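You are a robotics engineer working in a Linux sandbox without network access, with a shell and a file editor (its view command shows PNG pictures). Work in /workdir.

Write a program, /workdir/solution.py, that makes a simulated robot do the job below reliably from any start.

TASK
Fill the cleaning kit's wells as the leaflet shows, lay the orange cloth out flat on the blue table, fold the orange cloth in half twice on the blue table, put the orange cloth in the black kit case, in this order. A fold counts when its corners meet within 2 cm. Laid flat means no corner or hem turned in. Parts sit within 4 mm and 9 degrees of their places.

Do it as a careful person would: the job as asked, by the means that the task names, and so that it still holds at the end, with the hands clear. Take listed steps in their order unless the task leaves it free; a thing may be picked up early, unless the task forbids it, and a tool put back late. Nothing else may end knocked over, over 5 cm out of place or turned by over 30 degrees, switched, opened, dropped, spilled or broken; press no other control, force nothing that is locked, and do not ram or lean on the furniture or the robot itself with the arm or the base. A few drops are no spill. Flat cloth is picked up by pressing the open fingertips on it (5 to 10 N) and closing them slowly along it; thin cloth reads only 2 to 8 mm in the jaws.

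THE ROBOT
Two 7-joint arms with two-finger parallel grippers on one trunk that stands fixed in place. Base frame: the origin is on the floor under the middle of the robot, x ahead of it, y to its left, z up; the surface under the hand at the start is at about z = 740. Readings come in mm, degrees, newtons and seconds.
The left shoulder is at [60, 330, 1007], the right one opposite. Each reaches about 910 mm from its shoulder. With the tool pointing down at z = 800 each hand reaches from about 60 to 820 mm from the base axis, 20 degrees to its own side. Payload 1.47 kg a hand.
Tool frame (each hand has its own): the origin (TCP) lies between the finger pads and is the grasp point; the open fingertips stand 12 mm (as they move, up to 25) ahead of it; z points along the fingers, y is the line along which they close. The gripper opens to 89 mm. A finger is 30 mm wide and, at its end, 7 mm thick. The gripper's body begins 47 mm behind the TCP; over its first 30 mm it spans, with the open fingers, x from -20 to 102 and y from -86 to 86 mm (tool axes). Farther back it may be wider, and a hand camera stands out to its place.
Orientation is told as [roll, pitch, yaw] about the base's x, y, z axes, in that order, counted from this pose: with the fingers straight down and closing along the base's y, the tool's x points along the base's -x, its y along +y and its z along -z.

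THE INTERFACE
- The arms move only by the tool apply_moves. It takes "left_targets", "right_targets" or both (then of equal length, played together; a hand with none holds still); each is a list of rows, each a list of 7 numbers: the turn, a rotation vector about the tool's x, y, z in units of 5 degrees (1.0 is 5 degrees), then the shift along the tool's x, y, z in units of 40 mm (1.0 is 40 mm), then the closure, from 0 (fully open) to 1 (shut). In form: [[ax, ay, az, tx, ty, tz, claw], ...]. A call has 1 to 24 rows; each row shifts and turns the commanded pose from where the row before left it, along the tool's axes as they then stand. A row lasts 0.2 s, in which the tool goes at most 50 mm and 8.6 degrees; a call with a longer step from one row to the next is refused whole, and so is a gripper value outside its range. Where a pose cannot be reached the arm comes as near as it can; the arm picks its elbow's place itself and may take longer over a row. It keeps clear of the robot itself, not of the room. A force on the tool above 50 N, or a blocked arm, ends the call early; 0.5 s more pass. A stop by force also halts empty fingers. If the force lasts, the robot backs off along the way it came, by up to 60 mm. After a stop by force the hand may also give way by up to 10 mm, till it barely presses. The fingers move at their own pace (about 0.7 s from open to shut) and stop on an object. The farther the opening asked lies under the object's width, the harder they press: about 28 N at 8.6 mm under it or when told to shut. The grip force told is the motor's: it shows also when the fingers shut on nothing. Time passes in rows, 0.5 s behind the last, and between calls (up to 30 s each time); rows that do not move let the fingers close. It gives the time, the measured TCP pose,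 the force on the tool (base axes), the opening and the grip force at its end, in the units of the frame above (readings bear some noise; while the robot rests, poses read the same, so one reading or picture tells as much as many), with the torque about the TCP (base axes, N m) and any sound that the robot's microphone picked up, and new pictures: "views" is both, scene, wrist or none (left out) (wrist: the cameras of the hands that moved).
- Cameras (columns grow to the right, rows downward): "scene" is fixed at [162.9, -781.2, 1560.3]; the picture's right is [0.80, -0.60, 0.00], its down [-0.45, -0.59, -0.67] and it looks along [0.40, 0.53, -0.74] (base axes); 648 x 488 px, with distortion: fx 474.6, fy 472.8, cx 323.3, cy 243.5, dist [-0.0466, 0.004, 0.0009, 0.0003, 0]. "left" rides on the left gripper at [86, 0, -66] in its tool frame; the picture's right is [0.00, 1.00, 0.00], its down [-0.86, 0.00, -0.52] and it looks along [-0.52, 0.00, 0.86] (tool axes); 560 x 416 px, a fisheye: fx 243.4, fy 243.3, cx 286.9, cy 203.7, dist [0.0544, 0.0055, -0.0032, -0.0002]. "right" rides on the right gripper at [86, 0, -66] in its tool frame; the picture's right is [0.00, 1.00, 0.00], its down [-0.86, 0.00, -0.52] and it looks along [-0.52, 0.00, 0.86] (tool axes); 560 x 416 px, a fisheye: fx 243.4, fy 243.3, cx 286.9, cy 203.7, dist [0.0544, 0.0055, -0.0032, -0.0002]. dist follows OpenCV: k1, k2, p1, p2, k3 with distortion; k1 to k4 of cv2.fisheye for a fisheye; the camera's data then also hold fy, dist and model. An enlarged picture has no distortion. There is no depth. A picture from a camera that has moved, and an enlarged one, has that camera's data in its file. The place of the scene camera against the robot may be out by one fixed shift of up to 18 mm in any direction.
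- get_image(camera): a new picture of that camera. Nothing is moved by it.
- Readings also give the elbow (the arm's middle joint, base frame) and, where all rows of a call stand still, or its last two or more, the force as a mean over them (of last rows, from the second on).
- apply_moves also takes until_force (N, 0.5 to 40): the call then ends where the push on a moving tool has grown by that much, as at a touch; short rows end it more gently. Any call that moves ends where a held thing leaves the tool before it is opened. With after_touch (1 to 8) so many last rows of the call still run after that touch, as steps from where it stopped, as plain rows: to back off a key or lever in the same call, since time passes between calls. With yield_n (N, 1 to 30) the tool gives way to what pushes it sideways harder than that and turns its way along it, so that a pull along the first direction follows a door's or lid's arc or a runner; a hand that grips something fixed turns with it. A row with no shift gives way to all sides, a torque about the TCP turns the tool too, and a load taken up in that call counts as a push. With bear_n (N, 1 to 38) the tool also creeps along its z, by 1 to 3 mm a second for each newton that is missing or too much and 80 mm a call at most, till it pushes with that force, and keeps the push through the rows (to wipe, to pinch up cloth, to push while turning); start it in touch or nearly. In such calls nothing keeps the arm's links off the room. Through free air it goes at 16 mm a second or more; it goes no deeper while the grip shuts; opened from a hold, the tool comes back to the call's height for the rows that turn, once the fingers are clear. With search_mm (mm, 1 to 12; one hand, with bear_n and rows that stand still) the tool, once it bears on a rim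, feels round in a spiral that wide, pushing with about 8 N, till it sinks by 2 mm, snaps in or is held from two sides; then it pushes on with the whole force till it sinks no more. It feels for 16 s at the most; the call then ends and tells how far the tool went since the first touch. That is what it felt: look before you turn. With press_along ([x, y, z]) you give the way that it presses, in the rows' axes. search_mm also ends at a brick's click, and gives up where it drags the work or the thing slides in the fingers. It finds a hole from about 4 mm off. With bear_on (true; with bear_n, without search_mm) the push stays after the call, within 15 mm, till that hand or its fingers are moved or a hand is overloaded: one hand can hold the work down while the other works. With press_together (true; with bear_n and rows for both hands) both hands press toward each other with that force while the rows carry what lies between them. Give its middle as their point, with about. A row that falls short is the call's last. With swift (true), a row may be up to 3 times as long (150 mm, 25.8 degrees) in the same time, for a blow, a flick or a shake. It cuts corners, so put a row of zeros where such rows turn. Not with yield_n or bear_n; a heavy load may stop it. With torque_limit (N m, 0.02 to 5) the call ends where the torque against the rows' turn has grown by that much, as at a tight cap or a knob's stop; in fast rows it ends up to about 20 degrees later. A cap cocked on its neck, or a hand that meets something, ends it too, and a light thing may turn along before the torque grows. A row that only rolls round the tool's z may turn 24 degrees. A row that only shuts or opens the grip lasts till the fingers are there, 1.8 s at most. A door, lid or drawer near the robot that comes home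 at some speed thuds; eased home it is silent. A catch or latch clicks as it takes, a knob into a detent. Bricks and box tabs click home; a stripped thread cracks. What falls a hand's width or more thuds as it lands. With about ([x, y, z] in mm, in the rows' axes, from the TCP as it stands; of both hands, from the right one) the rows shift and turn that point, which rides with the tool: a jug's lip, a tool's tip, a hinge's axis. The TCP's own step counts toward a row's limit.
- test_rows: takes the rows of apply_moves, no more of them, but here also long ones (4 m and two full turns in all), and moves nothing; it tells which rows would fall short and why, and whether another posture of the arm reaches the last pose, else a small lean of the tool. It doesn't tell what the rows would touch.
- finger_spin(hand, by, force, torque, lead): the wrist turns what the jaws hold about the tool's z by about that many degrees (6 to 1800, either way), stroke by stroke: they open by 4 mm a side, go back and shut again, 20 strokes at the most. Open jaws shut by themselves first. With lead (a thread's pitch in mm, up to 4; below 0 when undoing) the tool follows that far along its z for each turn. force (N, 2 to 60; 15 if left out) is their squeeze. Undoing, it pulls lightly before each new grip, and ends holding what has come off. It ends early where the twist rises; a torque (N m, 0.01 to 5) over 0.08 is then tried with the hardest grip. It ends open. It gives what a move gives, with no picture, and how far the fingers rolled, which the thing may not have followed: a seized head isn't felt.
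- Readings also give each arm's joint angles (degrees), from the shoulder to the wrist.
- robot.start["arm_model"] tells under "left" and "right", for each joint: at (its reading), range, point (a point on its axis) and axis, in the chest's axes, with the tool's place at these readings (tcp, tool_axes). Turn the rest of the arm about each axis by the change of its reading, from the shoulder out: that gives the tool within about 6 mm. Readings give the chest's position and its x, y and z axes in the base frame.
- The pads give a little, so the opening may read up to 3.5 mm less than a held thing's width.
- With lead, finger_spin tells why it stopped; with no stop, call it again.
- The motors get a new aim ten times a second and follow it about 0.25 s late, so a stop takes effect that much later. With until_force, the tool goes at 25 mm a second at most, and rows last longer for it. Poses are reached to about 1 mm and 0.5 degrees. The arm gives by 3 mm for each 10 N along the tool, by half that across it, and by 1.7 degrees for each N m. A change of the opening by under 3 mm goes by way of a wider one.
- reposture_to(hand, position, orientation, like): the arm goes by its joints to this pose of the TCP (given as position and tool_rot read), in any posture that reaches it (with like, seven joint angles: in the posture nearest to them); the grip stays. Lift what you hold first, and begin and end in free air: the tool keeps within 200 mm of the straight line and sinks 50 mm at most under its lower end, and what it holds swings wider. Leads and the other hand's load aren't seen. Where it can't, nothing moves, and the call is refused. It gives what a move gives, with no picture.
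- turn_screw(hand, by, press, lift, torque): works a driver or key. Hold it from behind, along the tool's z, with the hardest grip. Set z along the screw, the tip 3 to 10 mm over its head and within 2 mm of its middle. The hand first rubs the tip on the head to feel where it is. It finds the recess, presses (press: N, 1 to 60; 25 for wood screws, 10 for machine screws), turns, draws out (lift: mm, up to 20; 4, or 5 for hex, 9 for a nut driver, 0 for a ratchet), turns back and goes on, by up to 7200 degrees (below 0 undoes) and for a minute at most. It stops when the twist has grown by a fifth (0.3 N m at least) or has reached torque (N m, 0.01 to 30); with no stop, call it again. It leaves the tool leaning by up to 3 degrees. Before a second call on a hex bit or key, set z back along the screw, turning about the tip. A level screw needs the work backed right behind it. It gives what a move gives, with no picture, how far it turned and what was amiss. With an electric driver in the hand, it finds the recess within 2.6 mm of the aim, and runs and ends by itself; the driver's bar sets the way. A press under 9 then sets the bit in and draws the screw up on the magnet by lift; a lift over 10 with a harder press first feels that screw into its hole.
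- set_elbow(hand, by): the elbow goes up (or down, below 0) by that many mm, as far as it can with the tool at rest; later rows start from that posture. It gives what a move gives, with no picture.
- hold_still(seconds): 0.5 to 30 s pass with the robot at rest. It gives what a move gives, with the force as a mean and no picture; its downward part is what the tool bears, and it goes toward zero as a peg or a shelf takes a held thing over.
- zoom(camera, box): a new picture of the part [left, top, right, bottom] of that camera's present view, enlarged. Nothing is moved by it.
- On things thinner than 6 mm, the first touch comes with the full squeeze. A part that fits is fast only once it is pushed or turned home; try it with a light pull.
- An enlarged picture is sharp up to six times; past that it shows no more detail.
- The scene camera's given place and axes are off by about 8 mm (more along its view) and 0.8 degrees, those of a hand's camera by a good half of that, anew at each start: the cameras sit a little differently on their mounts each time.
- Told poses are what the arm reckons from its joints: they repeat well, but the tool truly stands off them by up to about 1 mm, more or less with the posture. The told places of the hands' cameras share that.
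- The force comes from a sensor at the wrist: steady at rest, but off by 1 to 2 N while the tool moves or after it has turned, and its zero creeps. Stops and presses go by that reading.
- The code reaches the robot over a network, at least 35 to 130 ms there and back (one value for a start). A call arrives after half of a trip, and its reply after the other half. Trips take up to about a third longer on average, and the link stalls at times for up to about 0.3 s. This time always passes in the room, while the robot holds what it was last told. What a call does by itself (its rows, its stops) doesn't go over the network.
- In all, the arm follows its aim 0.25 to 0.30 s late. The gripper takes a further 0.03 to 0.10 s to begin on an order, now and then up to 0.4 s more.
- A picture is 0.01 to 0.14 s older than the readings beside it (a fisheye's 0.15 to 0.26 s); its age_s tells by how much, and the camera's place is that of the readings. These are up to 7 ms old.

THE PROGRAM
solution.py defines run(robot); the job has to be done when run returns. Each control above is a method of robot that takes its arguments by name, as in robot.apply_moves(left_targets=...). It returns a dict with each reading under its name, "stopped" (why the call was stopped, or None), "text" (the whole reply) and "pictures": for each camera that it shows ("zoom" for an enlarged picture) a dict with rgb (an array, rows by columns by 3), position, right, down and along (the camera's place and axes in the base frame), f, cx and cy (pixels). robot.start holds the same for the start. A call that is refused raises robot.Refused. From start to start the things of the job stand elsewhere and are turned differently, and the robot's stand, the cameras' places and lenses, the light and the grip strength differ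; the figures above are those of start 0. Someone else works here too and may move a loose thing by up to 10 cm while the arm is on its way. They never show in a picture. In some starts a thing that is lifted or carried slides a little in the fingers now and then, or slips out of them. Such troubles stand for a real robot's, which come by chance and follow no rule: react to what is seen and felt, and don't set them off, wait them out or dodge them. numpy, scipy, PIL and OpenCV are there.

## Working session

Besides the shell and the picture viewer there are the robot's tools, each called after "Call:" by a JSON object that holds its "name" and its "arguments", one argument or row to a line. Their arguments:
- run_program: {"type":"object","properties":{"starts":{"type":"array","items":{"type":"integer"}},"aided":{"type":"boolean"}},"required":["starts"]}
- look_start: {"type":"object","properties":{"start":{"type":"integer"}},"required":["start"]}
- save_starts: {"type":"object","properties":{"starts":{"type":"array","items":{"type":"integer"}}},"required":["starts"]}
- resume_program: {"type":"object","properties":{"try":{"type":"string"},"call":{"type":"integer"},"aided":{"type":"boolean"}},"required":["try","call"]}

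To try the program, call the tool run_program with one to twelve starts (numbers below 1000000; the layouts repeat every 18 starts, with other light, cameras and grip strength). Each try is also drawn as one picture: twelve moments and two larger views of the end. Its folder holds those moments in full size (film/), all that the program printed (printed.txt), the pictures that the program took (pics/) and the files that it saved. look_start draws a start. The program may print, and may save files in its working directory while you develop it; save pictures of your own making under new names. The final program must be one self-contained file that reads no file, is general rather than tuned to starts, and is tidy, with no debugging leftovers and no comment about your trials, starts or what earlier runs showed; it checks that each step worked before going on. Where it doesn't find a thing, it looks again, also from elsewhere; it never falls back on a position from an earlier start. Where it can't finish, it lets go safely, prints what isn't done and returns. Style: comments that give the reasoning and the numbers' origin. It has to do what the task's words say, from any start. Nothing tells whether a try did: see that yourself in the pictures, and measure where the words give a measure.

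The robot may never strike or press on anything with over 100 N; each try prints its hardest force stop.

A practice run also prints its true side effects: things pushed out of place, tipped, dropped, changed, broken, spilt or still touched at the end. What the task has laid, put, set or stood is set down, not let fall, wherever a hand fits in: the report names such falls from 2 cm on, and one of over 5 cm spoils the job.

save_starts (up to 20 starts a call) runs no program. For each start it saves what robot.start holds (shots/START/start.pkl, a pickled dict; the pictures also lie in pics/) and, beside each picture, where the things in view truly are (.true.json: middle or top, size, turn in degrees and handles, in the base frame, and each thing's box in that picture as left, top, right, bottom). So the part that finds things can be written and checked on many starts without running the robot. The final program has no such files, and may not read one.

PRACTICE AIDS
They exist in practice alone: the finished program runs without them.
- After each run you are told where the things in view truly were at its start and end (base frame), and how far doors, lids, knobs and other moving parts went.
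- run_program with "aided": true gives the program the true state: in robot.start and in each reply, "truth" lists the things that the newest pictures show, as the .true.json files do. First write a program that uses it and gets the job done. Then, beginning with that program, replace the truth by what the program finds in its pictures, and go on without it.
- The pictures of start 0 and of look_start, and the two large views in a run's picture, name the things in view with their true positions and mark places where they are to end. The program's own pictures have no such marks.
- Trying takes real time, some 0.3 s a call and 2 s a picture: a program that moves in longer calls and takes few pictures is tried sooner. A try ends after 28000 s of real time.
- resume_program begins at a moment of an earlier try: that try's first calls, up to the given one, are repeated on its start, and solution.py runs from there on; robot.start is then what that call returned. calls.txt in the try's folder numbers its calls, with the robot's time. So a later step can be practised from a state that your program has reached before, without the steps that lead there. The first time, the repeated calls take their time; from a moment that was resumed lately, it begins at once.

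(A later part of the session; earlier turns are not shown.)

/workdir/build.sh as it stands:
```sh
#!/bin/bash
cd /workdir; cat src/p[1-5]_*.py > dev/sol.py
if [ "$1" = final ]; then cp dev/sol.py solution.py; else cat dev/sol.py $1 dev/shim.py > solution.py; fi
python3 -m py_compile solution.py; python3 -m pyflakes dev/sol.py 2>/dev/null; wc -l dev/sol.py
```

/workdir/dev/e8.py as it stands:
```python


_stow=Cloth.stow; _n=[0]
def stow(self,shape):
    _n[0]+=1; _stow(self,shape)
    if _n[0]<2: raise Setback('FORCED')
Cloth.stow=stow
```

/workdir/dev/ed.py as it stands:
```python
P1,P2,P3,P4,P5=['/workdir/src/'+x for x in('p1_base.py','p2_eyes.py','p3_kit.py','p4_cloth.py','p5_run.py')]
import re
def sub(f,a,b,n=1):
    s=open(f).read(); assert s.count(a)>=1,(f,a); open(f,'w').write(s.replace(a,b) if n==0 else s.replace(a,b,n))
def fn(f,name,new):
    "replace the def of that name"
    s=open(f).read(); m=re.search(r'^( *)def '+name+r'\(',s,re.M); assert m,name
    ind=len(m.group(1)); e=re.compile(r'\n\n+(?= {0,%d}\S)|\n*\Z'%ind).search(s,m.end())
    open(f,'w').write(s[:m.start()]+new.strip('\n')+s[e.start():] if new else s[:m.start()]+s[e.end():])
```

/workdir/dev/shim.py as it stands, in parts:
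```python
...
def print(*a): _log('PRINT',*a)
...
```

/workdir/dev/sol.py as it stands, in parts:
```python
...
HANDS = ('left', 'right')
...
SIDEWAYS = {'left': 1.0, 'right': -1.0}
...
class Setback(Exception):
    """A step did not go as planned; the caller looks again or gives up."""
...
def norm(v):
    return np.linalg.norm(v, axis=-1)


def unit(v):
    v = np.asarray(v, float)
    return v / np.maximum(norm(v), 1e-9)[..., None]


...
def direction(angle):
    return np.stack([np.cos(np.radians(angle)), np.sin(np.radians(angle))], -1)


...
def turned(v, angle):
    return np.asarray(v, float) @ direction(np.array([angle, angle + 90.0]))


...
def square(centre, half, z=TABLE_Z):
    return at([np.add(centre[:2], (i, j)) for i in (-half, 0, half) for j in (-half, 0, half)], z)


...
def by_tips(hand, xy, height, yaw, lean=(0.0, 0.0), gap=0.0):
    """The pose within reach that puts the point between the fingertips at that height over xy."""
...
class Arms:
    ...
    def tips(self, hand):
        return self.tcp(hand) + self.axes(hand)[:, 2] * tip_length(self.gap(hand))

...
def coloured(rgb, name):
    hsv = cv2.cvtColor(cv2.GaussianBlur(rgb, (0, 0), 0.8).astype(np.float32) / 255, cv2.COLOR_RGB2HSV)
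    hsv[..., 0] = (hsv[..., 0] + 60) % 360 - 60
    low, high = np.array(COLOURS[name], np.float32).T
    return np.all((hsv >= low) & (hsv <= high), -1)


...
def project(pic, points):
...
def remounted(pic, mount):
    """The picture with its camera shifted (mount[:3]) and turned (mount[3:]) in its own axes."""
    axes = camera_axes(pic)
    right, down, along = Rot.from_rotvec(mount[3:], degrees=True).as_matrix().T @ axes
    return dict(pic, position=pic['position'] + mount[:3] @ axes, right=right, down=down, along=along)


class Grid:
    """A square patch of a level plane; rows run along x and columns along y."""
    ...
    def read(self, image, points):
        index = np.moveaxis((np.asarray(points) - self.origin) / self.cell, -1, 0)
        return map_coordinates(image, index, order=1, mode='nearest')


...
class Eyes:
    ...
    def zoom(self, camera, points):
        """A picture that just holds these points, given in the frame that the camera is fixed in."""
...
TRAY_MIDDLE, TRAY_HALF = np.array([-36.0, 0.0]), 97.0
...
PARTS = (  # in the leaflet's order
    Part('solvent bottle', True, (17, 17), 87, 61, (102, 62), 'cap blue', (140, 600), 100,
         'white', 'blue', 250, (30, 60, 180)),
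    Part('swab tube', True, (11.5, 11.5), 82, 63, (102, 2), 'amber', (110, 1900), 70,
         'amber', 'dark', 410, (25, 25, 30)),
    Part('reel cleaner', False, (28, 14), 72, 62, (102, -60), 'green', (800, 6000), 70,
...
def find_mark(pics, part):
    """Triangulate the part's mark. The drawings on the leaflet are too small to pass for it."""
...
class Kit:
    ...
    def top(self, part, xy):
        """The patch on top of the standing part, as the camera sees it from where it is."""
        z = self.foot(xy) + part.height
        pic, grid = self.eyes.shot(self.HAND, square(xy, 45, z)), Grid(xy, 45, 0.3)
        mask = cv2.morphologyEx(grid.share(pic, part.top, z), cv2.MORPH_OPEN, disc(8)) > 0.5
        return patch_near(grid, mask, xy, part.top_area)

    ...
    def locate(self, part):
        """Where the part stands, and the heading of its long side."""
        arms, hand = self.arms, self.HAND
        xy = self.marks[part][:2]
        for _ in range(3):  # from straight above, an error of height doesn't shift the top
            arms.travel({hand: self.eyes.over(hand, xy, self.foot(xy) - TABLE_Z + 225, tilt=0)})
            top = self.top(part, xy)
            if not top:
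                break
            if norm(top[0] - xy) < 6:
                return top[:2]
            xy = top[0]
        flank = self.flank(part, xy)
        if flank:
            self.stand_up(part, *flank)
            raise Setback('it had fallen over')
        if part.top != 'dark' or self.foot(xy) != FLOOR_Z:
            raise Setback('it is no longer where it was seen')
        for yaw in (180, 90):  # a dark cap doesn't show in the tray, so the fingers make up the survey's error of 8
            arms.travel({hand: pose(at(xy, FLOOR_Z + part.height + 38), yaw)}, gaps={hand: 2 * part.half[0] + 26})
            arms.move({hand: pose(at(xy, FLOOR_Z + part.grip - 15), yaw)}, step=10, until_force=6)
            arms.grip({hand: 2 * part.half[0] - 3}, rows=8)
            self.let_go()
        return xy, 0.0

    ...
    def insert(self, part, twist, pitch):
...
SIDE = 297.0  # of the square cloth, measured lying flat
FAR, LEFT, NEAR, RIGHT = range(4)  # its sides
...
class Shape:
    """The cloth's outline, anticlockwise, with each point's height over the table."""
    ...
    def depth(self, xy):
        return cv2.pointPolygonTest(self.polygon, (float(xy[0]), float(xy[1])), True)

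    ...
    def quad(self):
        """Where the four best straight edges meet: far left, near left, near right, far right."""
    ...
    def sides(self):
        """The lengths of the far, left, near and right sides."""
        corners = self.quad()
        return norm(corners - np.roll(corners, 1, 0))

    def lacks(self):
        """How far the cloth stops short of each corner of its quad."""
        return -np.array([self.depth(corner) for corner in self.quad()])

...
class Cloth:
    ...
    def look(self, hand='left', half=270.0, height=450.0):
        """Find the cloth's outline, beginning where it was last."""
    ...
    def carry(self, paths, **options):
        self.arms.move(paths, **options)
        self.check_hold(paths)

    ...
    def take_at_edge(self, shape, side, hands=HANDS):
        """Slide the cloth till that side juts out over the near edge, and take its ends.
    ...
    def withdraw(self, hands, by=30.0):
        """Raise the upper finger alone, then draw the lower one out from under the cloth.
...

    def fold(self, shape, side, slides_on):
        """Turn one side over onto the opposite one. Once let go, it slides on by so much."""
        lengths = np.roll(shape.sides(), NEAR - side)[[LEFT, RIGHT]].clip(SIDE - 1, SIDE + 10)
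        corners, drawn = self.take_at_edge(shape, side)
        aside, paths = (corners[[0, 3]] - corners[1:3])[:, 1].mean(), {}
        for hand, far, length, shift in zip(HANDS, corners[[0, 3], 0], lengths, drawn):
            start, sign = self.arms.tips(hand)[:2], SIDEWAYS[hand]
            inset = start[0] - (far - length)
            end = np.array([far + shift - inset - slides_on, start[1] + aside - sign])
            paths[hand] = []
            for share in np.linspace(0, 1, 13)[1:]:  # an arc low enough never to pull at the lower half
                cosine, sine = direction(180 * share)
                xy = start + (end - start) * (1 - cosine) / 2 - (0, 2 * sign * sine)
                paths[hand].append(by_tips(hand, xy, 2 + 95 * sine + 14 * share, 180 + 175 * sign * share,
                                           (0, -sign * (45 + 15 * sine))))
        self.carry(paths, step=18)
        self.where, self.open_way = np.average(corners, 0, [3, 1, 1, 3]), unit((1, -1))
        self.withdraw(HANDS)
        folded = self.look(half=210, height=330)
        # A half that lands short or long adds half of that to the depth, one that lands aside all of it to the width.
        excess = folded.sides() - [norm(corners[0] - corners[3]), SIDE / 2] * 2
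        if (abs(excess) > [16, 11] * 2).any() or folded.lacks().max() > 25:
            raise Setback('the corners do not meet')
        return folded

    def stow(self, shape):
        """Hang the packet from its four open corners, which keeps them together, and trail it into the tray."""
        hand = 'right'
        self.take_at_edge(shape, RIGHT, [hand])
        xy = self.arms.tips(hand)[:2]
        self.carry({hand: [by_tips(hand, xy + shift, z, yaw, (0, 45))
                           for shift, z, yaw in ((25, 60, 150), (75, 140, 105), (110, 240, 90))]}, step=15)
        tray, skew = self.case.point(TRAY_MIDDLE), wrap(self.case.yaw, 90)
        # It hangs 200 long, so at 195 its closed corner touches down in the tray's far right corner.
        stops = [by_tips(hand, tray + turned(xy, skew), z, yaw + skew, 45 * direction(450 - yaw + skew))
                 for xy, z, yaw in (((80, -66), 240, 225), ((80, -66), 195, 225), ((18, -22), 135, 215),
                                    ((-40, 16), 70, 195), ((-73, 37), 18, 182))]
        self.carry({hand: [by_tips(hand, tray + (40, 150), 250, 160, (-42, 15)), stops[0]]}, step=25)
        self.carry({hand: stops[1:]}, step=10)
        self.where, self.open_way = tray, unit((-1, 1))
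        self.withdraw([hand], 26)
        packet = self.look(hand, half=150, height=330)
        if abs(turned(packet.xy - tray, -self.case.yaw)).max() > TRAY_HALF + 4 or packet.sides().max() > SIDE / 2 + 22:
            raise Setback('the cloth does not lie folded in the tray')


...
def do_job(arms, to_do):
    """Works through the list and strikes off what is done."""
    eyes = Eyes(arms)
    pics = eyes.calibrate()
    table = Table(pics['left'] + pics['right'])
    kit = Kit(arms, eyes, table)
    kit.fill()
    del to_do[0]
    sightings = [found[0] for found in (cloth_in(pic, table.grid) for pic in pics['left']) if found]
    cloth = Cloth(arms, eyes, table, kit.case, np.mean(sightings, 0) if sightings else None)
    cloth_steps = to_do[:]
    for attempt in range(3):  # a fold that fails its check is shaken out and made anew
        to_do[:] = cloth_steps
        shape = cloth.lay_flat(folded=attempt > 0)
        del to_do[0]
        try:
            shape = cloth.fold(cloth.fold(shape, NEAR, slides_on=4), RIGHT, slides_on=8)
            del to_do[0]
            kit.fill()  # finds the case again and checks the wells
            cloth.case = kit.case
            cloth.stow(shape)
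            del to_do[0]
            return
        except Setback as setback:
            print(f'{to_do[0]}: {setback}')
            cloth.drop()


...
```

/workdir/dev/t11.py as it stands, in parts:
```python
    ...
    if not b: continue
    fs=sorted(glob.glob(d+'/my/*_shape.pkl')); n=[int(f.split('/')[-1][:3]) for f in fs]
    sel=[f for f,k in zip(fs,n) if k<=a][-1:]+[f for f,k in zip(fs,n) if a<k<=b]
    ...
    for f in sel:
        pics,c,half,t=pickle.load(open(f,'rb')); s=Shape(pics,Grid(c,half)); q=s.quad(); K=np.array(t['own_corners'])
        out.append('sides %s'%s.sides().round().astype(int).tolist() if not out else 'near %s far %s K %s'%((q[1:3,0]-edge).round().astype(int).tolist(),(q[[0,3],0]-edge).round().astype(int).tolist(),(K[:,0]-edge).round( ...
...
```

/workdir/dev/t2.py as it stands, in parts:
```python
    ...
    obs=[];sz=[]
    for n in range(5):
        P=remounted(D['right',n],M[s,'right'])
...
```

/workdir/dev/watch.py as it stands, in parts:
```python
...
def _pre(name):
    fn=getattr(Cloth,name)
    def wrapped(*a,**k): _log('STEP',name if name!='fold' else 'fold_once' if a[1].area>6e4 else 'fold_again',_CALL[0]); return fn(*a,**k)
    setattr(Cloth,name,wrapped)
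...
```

```bash
cd /workdir; dev/S 047 | sed -E 's/!!.*(TypeError.*)/!!\1/' | cut -c1-1300
```

```text
047/2 607s <swab tube: r3 (right hand): SLIP> | <swab tube: r1 (right hand): SLIP> | one@130: 0.53 | slide@146: 0.55 | hem@160: 0.83 | slide@184: 0.69 | hem@197: 0.99 l2,5,2,0 z1,1,8,1 | once@222: s296,147,295,149 0-3(5,1,-2) 1-2(6,0,-2) | again@255: s148,148,149,151 3(-1,5,2) 2(-10,11,7) 1(-11,7,9) MAX 16 | !!TypeError: can only concatenate str (not "int") to str ¦
047/180 517s one@98: 0.54 | hem@114: 0.80 | slide@138: 0.76 | hem@149: 0.99 l0,3,5,1 z1,1,5,2 | once@174: s298,147,300,150 0-1(-2,0,2) 3-2(-2,-2,1) | again@208: s149,150,151,150 0(0,2,2) 3(0,5,3) 2(-4,3,5) MAX 7 | !!TypeError: can only concatenate str (not "int") to str ¦
047/181 503s one@101: 0.57 | hem@117: 0.84 | hem@143: 1.01 l6,1,7,1 z1,1,3,13 | once@167: s301,148,304,151 0-1(3,-1,-10) 3-2(1,-3,-3) | again@199: s151,149,152,153 3(-19,-6,0) 2(-17,-5,1) 0(0,0,5) MAX 21 | !!TypeError: can only concatenate str (not "int") to str ¦
047/185 594s one@98: 0.33 | one@115: 0.36 | slide@133: 0.42 | hem@144: 0.54 | hem@168: 1.01 l1,2,3,1 z3,3,6,8 | once@193: s301,148,302,152 0-1(5,-5,-2) 3-2(0,-2,-1) | again@233: s150,150,152,152 1(5,6,1) 2(1,9,3) 3(-1,5,3) MAX 10 | !!TypeError: can only concatenate str (not "int") to str ¦
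047/186 649s one@98: 0.30 | slide@115: 0.32 | <retake> | <the hem is not in the fingers> | hem@126: 0.33 | draw_back@151: 0.37 | one@163: 0.39 | one@179: 0.71 | hem@196: 0.98 l1,3,8,12 z20,1,1,1 | smooth@221: 0.99 l2,4,8,5 z15,1,1,1 | once@239: s299,149,297,147 0-3(-1,-6,-3) 1-2(7,-4,-10) | again@272: s151,147,149,149 2(4,6,2) 3(-9,-2,2) 0(-5,-1,4) MAX 15 | !!TypeError: can only concatenate str (not "int") to str ¦
047/188 708s one@99: 0.54 | one@115: 0.45 | hem@133: 0.73 | slide@159: 0.66 | hem@172: 0.87 | slide@197: 0.71 | hem@211: 0.99 l2,1,4,1 z2,10,1,1 | once@237: s295,147,295,146 0-3(2,-3,1) 1-2(-4,-1,1) | again@273: s147,147,150,149 0(-3,-2,1) 1(-7,6,6) 2(-10,2,10) MAX 14 | !!TypeError: can only concatenate str (not "int") to str ¦
047/189 1361s one@99: 0.52 | <r24 (right hand): SLIP> | hem@115: 0.63 | draw_back@137: 0.63 | hem@148: 0.88 | slide@174: 0.84 | hem@186: 1.01 l2,0,6,0 z6,1,4,2 | once@211: s302,149,300,149 0-1(0,-3,2) 3-2(-3,-2,1) | <folding the cloth: the left hand fell short of its goal> | again@246: s154,152,150,156 3(19,2,0) 0(-3,-1,1) 2(-2,-6,5) MAX 23 | one@283: 0.47 | slide@299: 0.47 | <r24 (left hand): SLIP> | hem@312: 0.47 | draw_back@334: 0.47 | hem@345: 0.50 | hem@371: 0.78 | slide@398: 0.66 | hem@409: 0.94 l0,6,10,2 z1,9,2,1 | smooth@434: 0.94 l1,9,8,2 z1,9,1,1 | one@446: 0.66 | hem@462: 0.85 | slide@488: 0.76 | hem@500: 1.01 l0,5,4,2 z1,8,1,2 | once@527: s298,149,302,150 0-1(3,2,2) 3-2(-6,0,2) | again@560: s150,149,151,151 3(2,5,1) 0(0,1,2) 1(-2,6,4) MAX 7 | !!TypeError: can only concatenate str (not "int") to str ¦
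047/191 550s one@101: 0.40 | slide@117: 0.42 | hem@131: 0.69 | hem@157: 1.00 l0,4,3,1 z2,1,3,1 | once@184: s299,149,301,150 0-3(3,2,-1) 1-2(-3,2,-3) | again@219: s149,148,151,150 2(-1,-3,2) 3(-4,1,4) 0(-8,-1,5) MAX 9 | !!TypeError: can only concatenate str (not "int") to str ¦
047/192 227s <giving up: not in its well: solvent bottle> | <not done: filling the kit's wells; laying the cloth flat; folding the cloth; putting the cloth in the case>
047/193 626s one@100: 0.52 | hem@116: 0.72 | hem@141: 0.90 l2,3,0,4 z1,1,4,1 | slide@165: 0.81 | hem@176: 1.01 l2,6,-1,0 z9,9,1,1 | once@200: s299,150,303,149 0-3(-3,-1,2) 1-2(-3,-1,1) | again@236: s150,150,152,149 0(-1,-1,2) 1(-4,0,3) 2(-7,0,7) MAX 10 | !!TypeError: can only concatenate str (not "int") to str ¦
047/196 522s one@98: 0.55 | hem@114: 0.81 | hem@139: 1.01 l1,3,2,2 z1,1,4,6 | once@163: s299,149,300,148 0-1(4,0,-3) 3-2(1,-4,-1) | again@196: s160,151,151,149 2(3,1,2) 1(4,17,5) 0(2,13,6) MAX 18 | !!TypeError: can only concatenate str (not "int") to str ¦
047/197 426s one@99: 0.62 | hem@115: 1.00 l1,2,6,-1 z1,8,1,1 | once@138: s297,149,300,148 0-3(1,-2,-2) 1-2(3,0,-1) | again@171: s149,149,151,149 2(0,2,1) 3(-2,1,3) 0(-7,-1,4) MAX 8 | !!TypeError: can only concatenate str (not "int") to str ¦
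```

```bash
cd /workdir && sed -i 's/_n\b/_stows/g' dev/e8.py; dev/F2 fold_again '047/*'; grep SURVEY runs/047_start192/log.txt | cut -c1-170; grep -B4 "fell short" runs/047_start189/log.txt | cut -c1-330; ls runs/047_start192/pics | tail -14 | tr '\n' ' '; ls runs/047_start181/my runs/047_start196/my | grep jpg | tr '\n' ' '
```

```text
047/2   -13, -7 -14, -4 |N  -1, 17  -3, 15 |Flift   0,  0   0,  0 |Fclose  -3, -1  -3,  0 |Frest  -1,  0  -1, -1 |off -11,  7  -9,  6 [-0.9,-3.4]
047/180 -12, -5 -15, -3 |N   1,  9   1,  8 |Flift   0,  0   0,  0 |Fclose   0,  0   0,  0 |Frest   0,  0   0,  0 |off  -4,  3   0,  3 [0.0,0.0]
047/181 -11, -1 -11, 10 |N   3, 11   3,  9 |Flift   0,  0   0,  0 |Fclose   0,  0   0,  0 |Frest   0, -1   0, -1 |off  19,  6  17,  5 [0.0,0.0]
047/185 -14,  4 -11,  5 |N   4,  7   3,  8 |Flift   0,  0   0,  0 |Fclose   0,  0   0,  0 |Frest   0,  0   0,  0 |off  -1,  5  -4,  3 [0.0,0.0]
047/186 -14,  9  -8, 12 |N   6,  7   6,  7 |Flift   0,  0   0,  0 |Fclose  -2,  0  -2,  0 |Frest   0,  0   0, -1 |off  -5, -1 -13, -8 [-3.0,-3.0]
047/188 -13, -7 -15, -6 |N  -2, 14  -2, 12 |Flift   0,  0   0,  0 |Fclose  -1,  0  -2,  0 |Frest   0,  0   0,  0 |off -10,  2  -4,  8 [-1.0,-1.0]
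047/189 -16,  0 -14,  2 |N   3,  7   2,  7 |Flift   0,  0   0,  0 |Fclose   0,  0   0,  0 |Frest   0,  0   2, -1 |off  -2,  6  -2, -4 [0.0,0.0]
047/191 -12,  1 -13,  2 |N   3, 10   2,  9 |Flift   0,  0   0,  0 |Fclose   0,  0   0,  0 |Frest   0,  0   1,  0 |off  -8, -1  -3,  4 [0.0,0.0]
047/193 -12, -3 -14, -2 |N   3, 11   2,  9 |Flift   0,  0   0,  0 |Fclose   0,  0   0,  0 |Frest  -1,  0  -1, -3 |off  -7,  0  -3,  1 [0.0,0.0]
047/196 -13, -4 -14,  2 |N  -1, 15  -3, 14 |Flift   0,  0   1,  0 |Fclose -10, -4 -11, -5 |Frest  -3, -2  -2, -1 |off   2, 13   1, 16 [-7.2,-10.6]
047/197 -11,  0 -10,  2 |N   5,  9   3, 10 |Flift   0,  0   0,  0 |Fclose   0,  0   0,  0 |Frest   0, -1   0, -1 |off  -7, -1  -2, -1 [0.0,0.0]
SURVEY case [539.5, -239.0] 270.0 {'solv': [791, -393, 815], 'swab': [676, -80, 770], 'reel': [741, -268, 778]} [0, 0, 0]
SURVEY case [539.5, -238.6] 270.1 {'swab': [677, -79, 767], 'reel': [742, -268, 777], 'solv': [603, -344, 815]} [1, 0, 0]
SURVEY case [540.2, -239.2] 269.8 {'swab': [542, -342, 787], 'reel': [742, -268, 777], 'solv': [602, -342, 817]} [1, 1, 0]
SURVEY case [539.4, -239.3] 270.4 {'swab': [542, -340, 792], 'reel': [480, -342, 796]} [0, 1, 1]
265 571.4 fold>take_at_edge>take  l[212, 386, 758][45, 0, -180] g2.3 F[-2, -1, 0] J[-26, 3, -25, 163, 32, 58, -80, 1297] r[211, 270, 760][-45, 0, -180] g2.3 F[-2, 2, 2] J[67, 38, 11, 106, 139, 9, -64, 1208]   |orange ([498, 266, 742, 501, 266, 741, 220, 267, 763, 215, 269, 761], 0.47)
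DRAWN [-14.0, -14.0]
267 576.9 do_job>fold>carry  l[420, 391, 848][-36, -50, -47] g2.3 F[1, -4, 0] J[-17, 19, -20, 126, 48, 86, 51, 1267] r[427, 275, 847][36, -50, 46] g2.3 F[-1, 5, 0] J[9, 81, 84, 78, 106, -28, 20, 1049]   |orange ([498, 266, 742, 501, 266, 741, 423, 269, 843, 424, 271, 843], 0.26)
268 579.0 do_job>fold>carry  l[476, 391, 811][-48, -23, -20] g2.3 F[0, -4, 0] J[-11, 27, -21, 119, 52, 80, 87, 1246] r[480, 275, 812][47, -24, 21] g2.3 F[-1, 4, 0] J[31, 94, 110, 29, 102, -53, 17, 1002] ['right hand out of reach, approached as far as the arm can: row 7 (row 7: the arm is stretched; short by 5.0 mm and 2.0 degree
PRINT folding the cloth: the left hand fell short of its goal
155_zoom.json 155_zoom.png 157_zoom.json 157_zoom.png 159_zoom.json 159_zoom.png 161_zoom.json 161_zoom.png 165_zoom.json 165_zoom.png 167_zoom.json 167_zoom.png 169_zoom.json 169_zoom.png 101_shape.jpg 117_shape.jpg 143_shape.jpg 167_shape.jpg 179_shape.jpg 182_scene.jpg 186_scene.jpg 199_shape.jpg 210_shape.jpg 213_scene.jpg 219_scene.jpg 231_shape.jpg 098_shape.jpg 114_shape.jpg 139_shape.jpg 163_shape.jpg 175_shape.jpg 178_scene.jpg 183_scene.jpg 196_shape.jpg 208_shape.jpg 211_scene.jpg 217_scene.jpg 230_shape.jpg 
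```

```bash
cd /workdir && ls runs/047_start192/pics | grep png | tail -13 | tr '\n' ' '; python3 - <<'E'
import cv2,glob,numpy as np
ims=[cv2.imread(f) for f in ('runs/047_start181/my/210_shape.jpg','runs/047_start181/my/231_shape.jpg','runs/047_start196/my/208_shape.jpg','runs/047_start196/my/230_shape.jpg','runs/047_start181/my/219_scene.jpg','runs/047_start196/my/217_scene.jpg')]
fs=sorted(glob.glob('runs/047_start192/pics/*.png'))
ims+=[cv2.imread(f) for f in fs[-12:-10]]
ims=[cv2.resize(i,(400,400)) for i in ims]
cv2.imwrite('pics/a.png',np.vstack([np.hstack(ims[:4]),np.hstack(ims[4:])]))
E
J='s/x/x/' dev/T 047/181 212 224 330; J='s/x/x/' dev/T 047/196 210 222 330; grep "^268" runs/047_start189/log.txt | cut -c200-700
```

```text
134_zoom.png 144_zoom.png 146_zoom.png 148_zoom.png 150_zoom.png 153_zoom.png 155_zoom.png 157_zoom.png 159_zoom.png 161_zoom.png 165_zoom.png 167_zoom.png 169_zoom.png 212 travel l[255,396,820][45,0,180] g56.0 F[0,-2,2] J[-11,-9,-38,158,26,67,-65,1303] r[255,218,820][-45,0,-180] g56.0 J[47,26,27,117,122,6,-53,1250] 
214 take l[263,350,766][45,0,-180] g56.0 F[0,-2,2] J[-6,2,-32,162,43,57,-75,1299] r[264,261,766][-45,0,180] g56.0 J[53,39,21,104,128,6,-61,1203] ([274,234,760,275,240,763,562,236,743,560,235,741],0.5)
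215 take l[263,369,761][46,0,180] g3.6 F[1,-8,6] J[-8,7,-33,158,43,60,-79,1293] r[262,244,762][-46,0,-180] g2.8 F[0,6,0] J[53,37,19,108,130,10,-64,1211] ([271,241,765,271,243,765,562,236,743,560,235,741],0.49)
216 grip l[263,369,761][46,0,180] g3.6 F[1,-8,6] J[-8,7,-33,158,43,60,-79,1293] r[262,244,762][-46,0,-180] g2.8 F[0,6,0] J[53,37,19,108,130,10,-64,1211] ([272,241,764,272,243,764,562,236,743,560,235,741],0.49)
217 take l[264,368,761][46,0,180] g3.2 F[0,-5,7] J[-8,6,-33,159,43,59,-78,1294] r[263,245,761][-45,0,-180] g2.8 F[0,2,1] J[53,37,19,108,130,9,-64,1210] ([272,242,764,272,243,764,562,236,743,560,235,741],0.49)
218 take l[264,366,761][46,0,180] g3.2 F[0,-3,8] J[-8,6,-33,159,43,59,-78,1294] r[263,246,760][-45,0,-180] g2.8 J[53,38,19,108,130,9,-64,1209] ([272,242,762,272,244,762,562,236,743,560,235,741],0.49)
DRAWN [0.0,0.0]
220 carry l[482,368,844][-36,-49,-47] g2.4 F[3,-4,1] J[-2,27,-30,118,57,89,54,1247] r[483,250,846][35,-49,47] g2.4 F[-3,3,0] J[18,48,40,94,70,14,89,1171] ([479,243,842,478,242,839,562,236,743,560,235,741],0.25)
221 carry l[556,369,771][-45,-4,-4] g2.4 F[4,-3,0] J[7,41,-34,106,64,79,115,1199] r[558,252,773][45,-4,3] g2.4 F[-5,4,0] J[38,59,10,71,55,29,172,1112] ([552,249,775,546,249,774,562,235,742,559,234,741],0.23)
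222 withdraw l[555,358,783][-44,-3,-3] g39.6 F[4,0,0] J[9,39,-34,108,63,78,116,1209] r[559,263,784][44,-4,3] g40.0 F[-5,1,1] J[40,60,8,69,54,30,175,1111] ([556,252,781,547,249,774,562,235,742,560,234,741],0.23)
223 withdraw l[554,398,863][-44,-3,-3] g39.6 F[4,0,0] J[8,33,-40,104,56,87,121,1232] r[559,222,864][44,-4,3] g40.0 F[-5,1,0] J[37,45,7,81,53,34,176,1177] ([579,240,746,579,240,741,562,235,742,560,234,741],0.26)
224 travel r[400,-380,1020][0,0,90] g40.0 F[-2,1,1] J[18,-28,-22,133,-11,74,92,1288] 
210 travel l[254,391,820][45,0,180] g56.1 J[-5,-11,-44,158,24,66,-63,1302] r[256,215,820][-45,0,-180] g56.4 J[46,26,27,118,122,6,-54,1251] 
212 take l[264,346,766][45,0,180] g56.1 J[1,2,-38,162,44,57,-75,1299] r[263,260,767][-45,0,180] g56.4 J[53,39,21,104,128,5,-62,1203] ([270,233,760,269,237,758,562,242,744,559,241,743],0.51)
213 take l[264,366,760][45,0,180] g5.3 F[0,-5,1] J[-1,7,-39,159,44,59,-79,1293] r[262,242,762][-46,0,-179] g2.8 F[0,6,1] J[52,37,20,109,130,10,-65,1211] ([265,242,762,263,246,760,554,239,744,551,238,742],0.49)
214 grip l[264,366,760][45,0,180] g5.3 F[0,-5,1] J[-1,7,-39,159,44,59,-79,1293] r[262,242,762][-46,0,-180] g2.8 F[0,6,1] J[52,37,20,109,130,10,-65,1211] 
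215 take l[264,364,759][45,0,-180] g5.3 F[-1,-2,1] J[-1,6,-38,159,44,59,-78,1294] r[263,243,760][-45,0,-180] g2.8 F[-1,3,2] J[52,37,20,108,130,9,-64,1210] ([266,243,761,263,246,758,552,237,744,549,237,742],0.49)
216 take l[264,364,760][45,0,-180] g4.7 J[-1,6,-38,159,44,59,-78,1294] r[263,244,760][-45,0,-180] g2.8 F[-2,2,2] J[52,38,20,108,130,9,-64,1209] ([266,243,761,263,247,758,551,237,744,549,237,742],0.49)
DRAWN [-7.2,-10.6]
218 carry l[468,372,846][-36,-50,-46] g2.5 F[1,-5,0] J[4,28,-38,119,58,92,51,1246] r[474,253,846][36,-50,46] g2.5 F[0,6,0] J[17,49,44,95,72,12,86,1169] ([472,251,845,472,255,841,549,236,744,546,236,742],0.28)
219 carry l[536,374,773][-45,-4,-4] g2.5 F[1,-3,-1] J[13,42,-41,109,66,83,111,1200] r[545,257,772][45,-4,4] g2.5 F[0,4,0] J[39,58,11,74,56,27,170,1118] ([543,257,772,540,259,769,549,236,744,546,236,743],0.26)
220 withdraw l[536,364,786][-45,-4,-3] g39.7 J[14,39,-42,111,65,82,113,1210] r[546,268,784][44,-3,3] g40.0 J[40,58,10,72,54,28,175,1117] ([541,258,774,541,260,769,549,236,744,546,236,742],0.26)
221 withdraw l[536,405,866][-45,-4,-3] g39.1 J[12,32,-46,106,57,89,118,1235] r[544,227,863][44,-3,3] g40.0 J[38,44,8,84,54,32,176,1182] ([548,248,747,550,252,746,549,236,743,546,235,741],0.27)
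222 travel r[400,-380,1019][0,0,90] g40.0 J[17,-28,-21,133,-10,74,91,1288] 
02] ['right hand out of reach, approached as far as the arm can: row 7 (row 7: the arm is stretched; short by 5.0 mm and 2.0 degrees)']  |orange ([498, 266, 742, 501, 266, 741, 475, 271, 811, 475, 272, 810], 0.23)
```

View /workdir/pics/a.png

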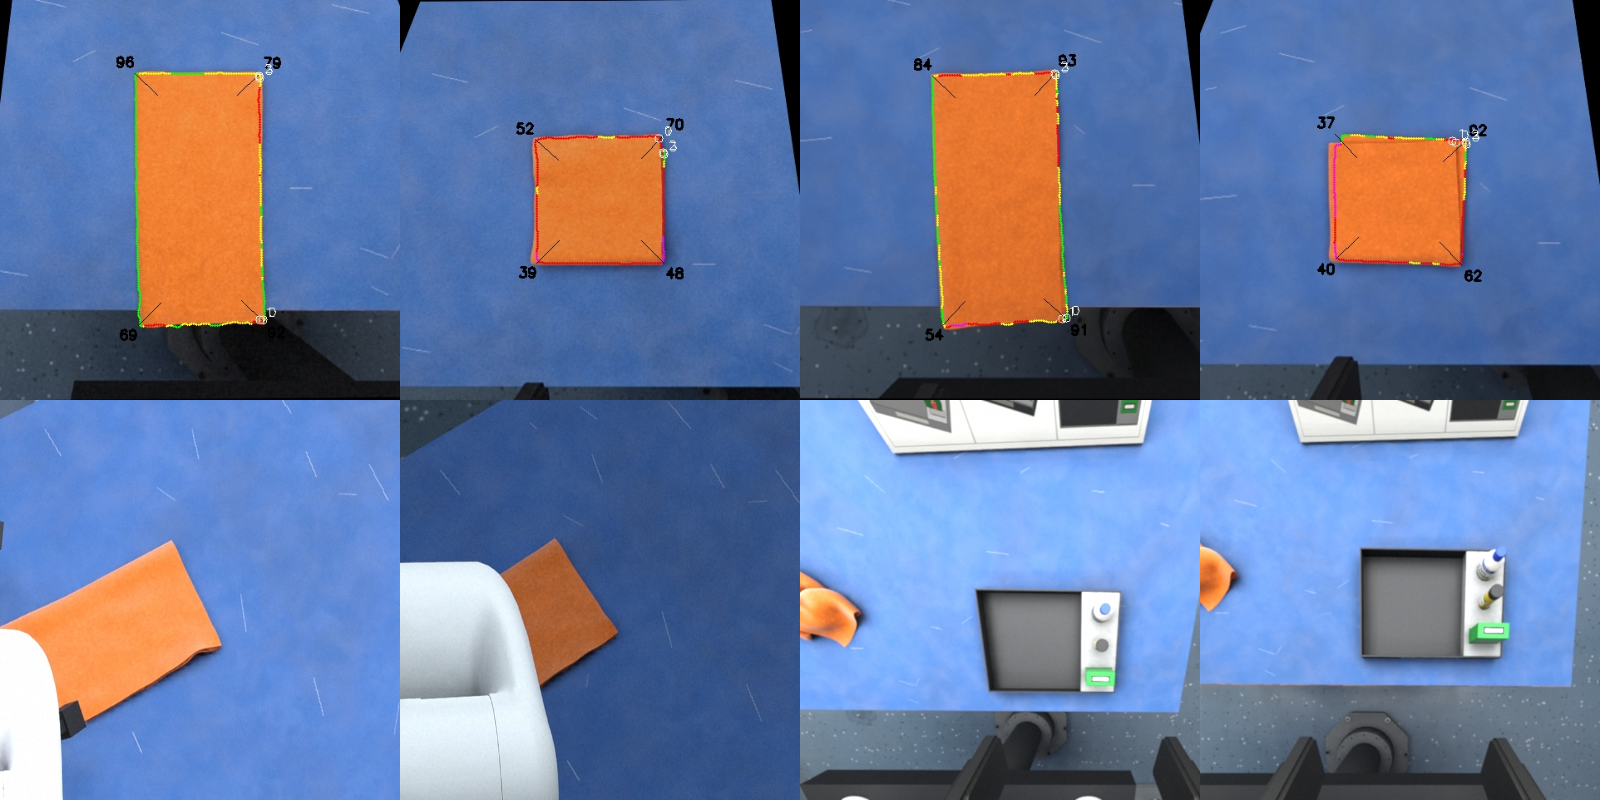

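```bash
cd /workdir && cat runs/047_start192/pics/144_zoom.json | head -c 600; echo; grep CAL runs/047_start192/log.txt; cat > dev/t13.py <<'E'
import sys,glob,pickle,json; sys.path.insert(0,'/workdir/dev')
from sol import *
def load(d,f,h='right'):
    mount,gain=pickle.load(open(glob.glob(d+'/my/*cal.pkl')[0],'rb'))
    j=json.load(open(f[:-3]+'json')); p={k:np.array(v) if isinstance(v,list) else v for k,v in j.items()}
    return remounted(dict(p,rgb=np.clip(cv2.imread(f)[...,::-1]*gain[h],0,255).astype(np.uint8)),mount[h])
if __name__=='__main__':
    d='/workdir/runs/047_start192'; row=[]
    for f in sorted(glob.glob(d+'/pics/*.png'))[-12:]:
        p=load(d,f); u,v=project(p,[603,-343,818]).astype(int); im=np.pad(p['rgb'],((60,60),(60,60),(0,0)))[max(v+25,0):,max(u+25,0):][:70,:70]
        if im.shape[:2]!=(70,70): im=np.zeros((70,70,3),np.uint8)
        m=coloured(im,'cap blue'); row.append(cv2.resize(np.vstack([im,np.where(m[...,None],(255,0,0),im).astype(np.uint8)]),None,fx=2,fy=2))
        h=cv2.cvtColor(im.astype(np.float32)/255,cv2.COLOR_RGB2HSV).reshape(-1,3); k=np.argsort(-h[:,1]*(h[:,0]>190))[:40]; print(m.sum(),np.median(h[k],0).round(2))
    cv2.imwrite('/workdir/pics/a.png',np.hstack(row)[...,::-1])
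E
python3 dev/t13.py
```

```text
{"position": [559.5, -300.6, 1188.6], "right": [-0.0, -1.0, 0.0012], "down": [-0.9506, 0.0004, 0.3105], "along": [-0.3105, -0.0011, -0.9506], "f": 277.8, "cx": 393.9, "cy": 420.3, "age_s": 0.213}
CAL {'left': ([-0.14, 3.29, 2.79, 0.12, 0.05, -0.12], [0.73, 0.77, 0.82]), 'right': ([-0.53, 1.76, -5.43, -0.11, 0.62, -0.47], [0.73, 0.76, 0.78])}
0 [217.77   0.56   0.58]
90 [227.95   0.76   0.53]
95 [227.21   0.78   0.64]
39 [226.36   0.63   0.64]
83 [228.93   0.74   0.44]
55 [228.31   0.66   0.53]
0 [219.2    0.48   0.61]
0 [218.09   0.54   0.69]
117 [226.98   0.83   0.56]
87 [227.16   0.75   0.65]
40 [227.43   0.64   0.63]
42 [222.5    0.6    0.78]
```

View /workdir/pics/a.png

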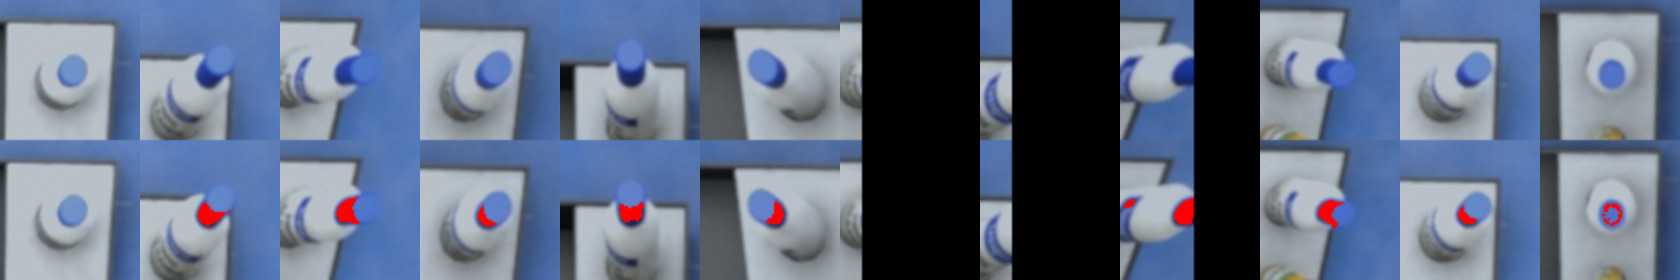

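```bash
cd /workdir && cat > dev/t14.py <<'E'
import sys,re; sys.path.insert(0,'/workdir/dev')
from t13 import *
part=PARTS[0]
for d in sorted(glob.glob('/workdir/runs/04[2367]_start*')):
    L=open(d+'/log.txt').read(); m=re.search(r'TOP solvent bottle (\[.*?\])',L)
    if not m: continue
    xy=np.array(eval(m.group(1))); fs=[f for f in sorted(glob.glob(d+'/pics/*zoom.png'))][8:11]
    pics=[load(d,f) for f in fs]; out=[]
    for lo in (200,140,100,60):
        k=find_mark(pics,part._replace(mark_area=(lo,600)))
        if k is not None: out.append('%d: err %.0f'%(lo,norm(k[:2]-xy))); break
    k=find_mark(pics,part._replace(mark_area=(60,600))); out.append(k is not None and 'e60 %.0f'%norm(k[:2]-xy))
    for p in pics:
        p['rgb']=np.ascontiguousarray(p['rgb']); cv2.fillConvexPoly(p['rgb'],cv2.convexHull(project(p,np.vstack([square(xy,22,z) for z in(740,835)])).astype(np.int32)),(200,200,200))
    for lo in (140,100,80,60,40,25):
        k=find_mark(pics,part._replace(mark_area=(lo,600)))
        if k is not None: out.append('FALSE at %d %s'%(lo,k.round())); break
    print(d[14:].replace('_start','/'),*out,end=' ; ')
E
python3 dev/t14.py
```

```text
042/1 200: err 2 e60 2 ; 042/12 200: err 3 e60 3 ; 042/13 200: err 1 e60 1 ; 042/15 200: err 1 e60 1 ; 042/17 140: err 3 e60 3 ; 042/2 200: err 0 e60 0 ; 042/3 200: err 2 e60 2 ; 042/4 200: err 0 e60 0 ; 042/5 200: err 1 e60 1 ; 042/7 200: err 1 e60 1 ; 042/8 200: err 0 e60 0 ; 042/9 200: err 0 e60 0 ; 043/1 200: err 1 e60 1 ; 043/11 200: err 1 e60 1 ; 043/12 200: err 2 e60 2 ; 043/13 200: err 1 e60 1 ; 043/15 200: err 1 e60 1 ; 043/2 200: err 1 e60 1 ; 043/3 200: err 1 e60 1 ; 043/4 200: err 2 e60 2 ; 043/5 200: err 1 e60 1 ; 043/7 200: err 1 e60 1 ; 043/8 200: err 1 e60 1 ; 043/9 200: err 0 e60 0 ; 046/0 200: err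 1 e60 1 ; 046/10 200: err 1 e60 1 ; 046/12 200: err 2 e60 2 ; 046/14 200: err 1 e60 1 ; 046/15 200: err 2 e60 2 ; 046/17 140: err 4 e60 4 ; 046/2 200: err 1 e60 1 ; 046/3 200: err 1 e60 1 ; 046/4 200: err 3 e60 3 ; 046/5 200: err 1 e60 1 ; 046/7 200: err 2 e60 2 ; 046/8 200: err 1 e60 1 ; 047/180 200: err 2 e60 2 ; 047/181 200: err 1 e60 1 ; 047/185 200: err 2 e60 2 ; 047/186 200: err 3 e60 3 ; 047/188 200: err 1 e60 1 ; 047/189 200: err 1 e60 1 ; 047/191 200: err 2 e60 2 ; 047/192 140: err 3 e60 3 ; 047/193 200: err 1 e60 1 ; 047/196 200: err 1 e60 1 ; 047/197 200: err 1 e60 1 ; 047/2 200: err 1 e60 1 ; 
```

```bash
cd /workdir && sed -i "s/'cap blue', (140, 600)/'cap blue', (70, 600)/" src/p3_kit.py && cat > dev/t15.py <<'E'
import sys,glob,pickle,re; sys.path.insert(0,'/workdir/dev')
from sol import *
def shp(d,n):
    f=[f for f in sorted(glob.glob(d+'/my/*_shape.pkl')) if int(f.split('/')[-1][:3])>=n][0]
    pics,c,half,t=pickle.load(open(f,'rb')); return Shape(pics,Grid(c,half)),np.array(t['own_corners'])
j=lambda v:','.join('%3d'%round(x) for x in np.ravel(v))
for name in('fold_once','fold_again'):
  for d in sorted(sum([glob.glob('/workdir/runs/%s_start*'%a) for a in sys.argv[1:]],[])):
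    on=0;drawn=None
    for l in open(d+'/log.txt'):
        w=l.split()
        if w[0].isdigit(): n=int(w[0])
        if w[0]=='STEP' and w[1]!='slide': on=w[1]==name; drawn=None
        if w[0]=='PRINT': on=0
        if w[0]=='EDGE': e=w[1]
        if w[0]=='PLACE': felt=float(w[-1])
        if on and w[0]=='DRAWN': drawn=np.array(eval(l[6:])); drawn=drawn[:,0] if drawn.ndim>1 else drawn
        if w[0]=='SHAPE':
            if on and drawn is not None:
                a,K0=shp(d,last); b,K=shp(d,n); qa,qb=a.quad(),b.quad(); o=np.argsort(K0[:,0]); top,bot=o[:2],o[2:]
                if name=='fold_once': top=top[np.argsort(-K0[top,1])]; bot=bot[np.argsort(-K0[bot,1])]; M=norm(K[top]-K[bot]).max()
                else: M=norm(K[:,None]-K).max()
                if name=='fold_again' or M>9: print(d[14:].replace('_start','/').ljust(8),'long',j(qb[::3,0]-qa[::3,0]-drawn),'excess',j(b.sides()-[norm(qa[0]-qa[3]),SIDE/2]*2),'lack',j(b.lacks()),'true',j((K[top]-K[bot]).mean(0)[:2]),'MAX %.0f'%M,'noedge'*(abs(float(e)-felt)<.06))
                on=0
            last=n
E
python3 dev/t15.py 046 047
```

```text
046/17   long   0,  1 excess   4,  0, -1, -1 lack   2,  4,  2,  2 true  -6,  2 MAX 12 
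046/3    long   1,  2 excess   3,  1,  3,  1 lack   1,  3,  2,  3 true  -2, -4 MAX 10 
046/5    long   0,  0 excess   6, -1, -1,  1 lack   1,  3,  3,  9 true  -4, -6 MAX 10 
047/181  long   2,  2 excess   0, -1,  3,  2 lack   1,  3,  3,  3 true  -2,  2 MAX 10 
047/186  long   2, -2 excess   4,  0,  2, -1 lack   6,  3,  3,  1 true  -3,  5 MAX 13 
046/0    long   0,  1 excess   2,  0,  0,  2 lack   2,  3,  2,  3 true  -6,  0 MAX 11 
046/10   long   1, -7 excess   0, -1,  3, -1 lack   2,  4,  2,  1 true   0,  1 MAX 9 
046/12   long   0, -1 excess  -3, -1,  2, -1 lack   1,  2,  2,  3 true  -6,  2 MAX 10 
046/14   long  -1,  2 excess   9, -1,  2,  1 lack   1,  3,  3,  7 true  -8, -8 MAX 14 
046/15   long   3,  0 excess   2,  1,  4,  6 lack   1,  4,  3,  3 true  -6,  0 MAX 10 
046/17   long   0,  0 excess  13, -2,  1,  0 lack   1,  2,  1, 11 true  -7,-14 MAX 18 
046/3    long   3,  1 excess   0,  0,  4,  1 lack   0,  4,  3,  3 true  -7, -1 MAX 14 
046/4    long   0,  2 excess   5,  0,  3,  2 lack   1,  3,  2,  6 true -11, -2 MAX 17 
046/5    long  -5,  2 excess   2,-12,  2,  0 lack   0,  3,  3,  4 true   4,  5 MAX 20 
046/7    long  -6,  1 excess   7, -1,  3,  1 lack   1,  3,  2,  6 true  -2, -6 MAX 8 
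046/8    long  -1,  3 excess   8, -1,  0,  1 lack   2,  2,  3, 10 true  -8, -8 MAX 16 
047/180  long   0,  1 excess   1,  1,  3,  1 lack   4,  2,  3,  1 true  -2,  3 MAX 7 
047/181  long  13, 15 excess   2,  1,  3,  5 lack   2,  2,  3,  4 true  18,  6 MAX 21 
047/185  long   1,  1 excess   3,  2,  4,  4 lack   5,  3,  1,  4 true  -2,  4 MAX 10 noedge
047/186  long  -1,  1 excess   4, -2,  2,  1 lack   0,  3,  2,  7 true  -9, -4 MAX 15 
047/188  long   1, -1 excess   0, -2,  2,  0 lack   2,  3,  2,  1 true  -7,  5 MAX 14 
047/189  long  -2,  2 excess   2,  0,  3,  3 lack   2,  4,  2,  3 true  -2,  1 MAX 7 
047/191  long   1,  1 excess   1,  0,  3,  2 lack   2,  2,  5,  2 true  -6,  2 MAX 9 
047/193  long   3,  0 excess   1,  2,  3,  0 lack   3,  3,  3,  1 true  -5,  0 MAX 10 
047/196  long   6, -2 excess  10,  2,  1,  1 lack  10,  3,  2,  2 true   2, 14 MAX 18 
047/197  long   0, -1 excess   0,  1,  2,  0 lack   3,  3,  3,  2 true  -4, -1 MAX 8 
047/2    long   0,  3 excess   1, -1,  2,  2 lack   1,  3,  3,  2 true -10,  6 MAX 16 
```

```bash
cd /workdir && cat > dev/_e.py <<'E'
from ed import *
fn(P4,'fold','''    def fold(self, shape, side, slides_on):
        """Turn one side over onto the opposite one. Once let go, it slides on by so much."""
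        lengths = np.roll(shape.sides(), NEAR - side)[[LEFT, RIGHT]].clip(SIDE - 1, SIDE + 10)
        corners, drawn = self.take_at_edge(shape, side)
        far, paths = corners[::3], {}
        aside = np.mean(far - corners[1:3], 0)[1]
        for hand, near_x, far_x in zip(HANDS, far[:, 0] - lengths, far[:, 0] + drawn):
            start, sign = self.arms.tips(hand)[:2], SIDEWAYS[hand]
            end = np.array([far_x - (start[0] - near_x) - slides_on, start[1] + aside - sign])
            paths[hand] = []
            for share in np.linspace(0, 1, 13)[1:]:  # an arc low enough never to pull at the lower half
                cosine, sine = direction(180 * share)
                xy = start + (end - start) * (1 - cosine) / 2 - (0, 2 * sign * sine)
                lean = (-14 * sine, -sign * (45 + 14 * sine))
                paths[hand].append(by_tips(hand, xy, 2 + 95 * sine + 14 * share, 180 + 175 * sign * share, lean))
        self.carry(paths, step=18)
        self.where, self.open_way = np.average(corners, 0, [2, 1, 1, 2]), unit((1, -1))
        self.withdraw(HANDS)
        folded = self.look(half=210, height=330)
        # The upper half hides the lower corners, so their distance is told from the outline: what
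        # it lands aside adds to the width, and half of what it lands short adds to the depth.
        # The limits leave some 5 of the 20 allowed for the layers' height and for stowing.
        excess = folded.sides() - [norm(far[0] - far[1]), SIDE / 2] * 2
        beyond = np.mean(folded.quad()[::3, 0] - far[:, 0] - drawn)
        if (abs(excess) > [12, 10] * 2).any() or beyond > 10 or folded.lacks().max() > 14:
            raise Setback('the corners do not meet')
        return folded
''')
sub(P5,'slides_on=8','slides_on=9')
sub(P5,'range(3)','range(5)')
sub(P4,'''        if abs(turned(packet.xy - tray, -self.case.yaw)).max() > TRAY_HALF + 4 or packet.sides().max() > SIDE / 2 + 22:
''','''        outside = abs(turned(packet.xy - tray, -self.case.yaw)).max() > TRAY_HALF + 4
        if outside or abs(packet.sides() - SIDE / 2 + 5).max() > 22 or packet.lacks()[1] > 10:
''')
E
cd dev && python3 _e.py && cd .. && ./build.sh dev/e8.py && cat dev/e8.py
```

```text
1550 dev/sol.py


_stow=Cloth.stow; _stows=[0]
def stow(self,shape):
    _stows[0]+=1; _stow(self,shape)
    if _stows[0]<2: raise Setback('FORCED')
Cloth.stow=stow
```

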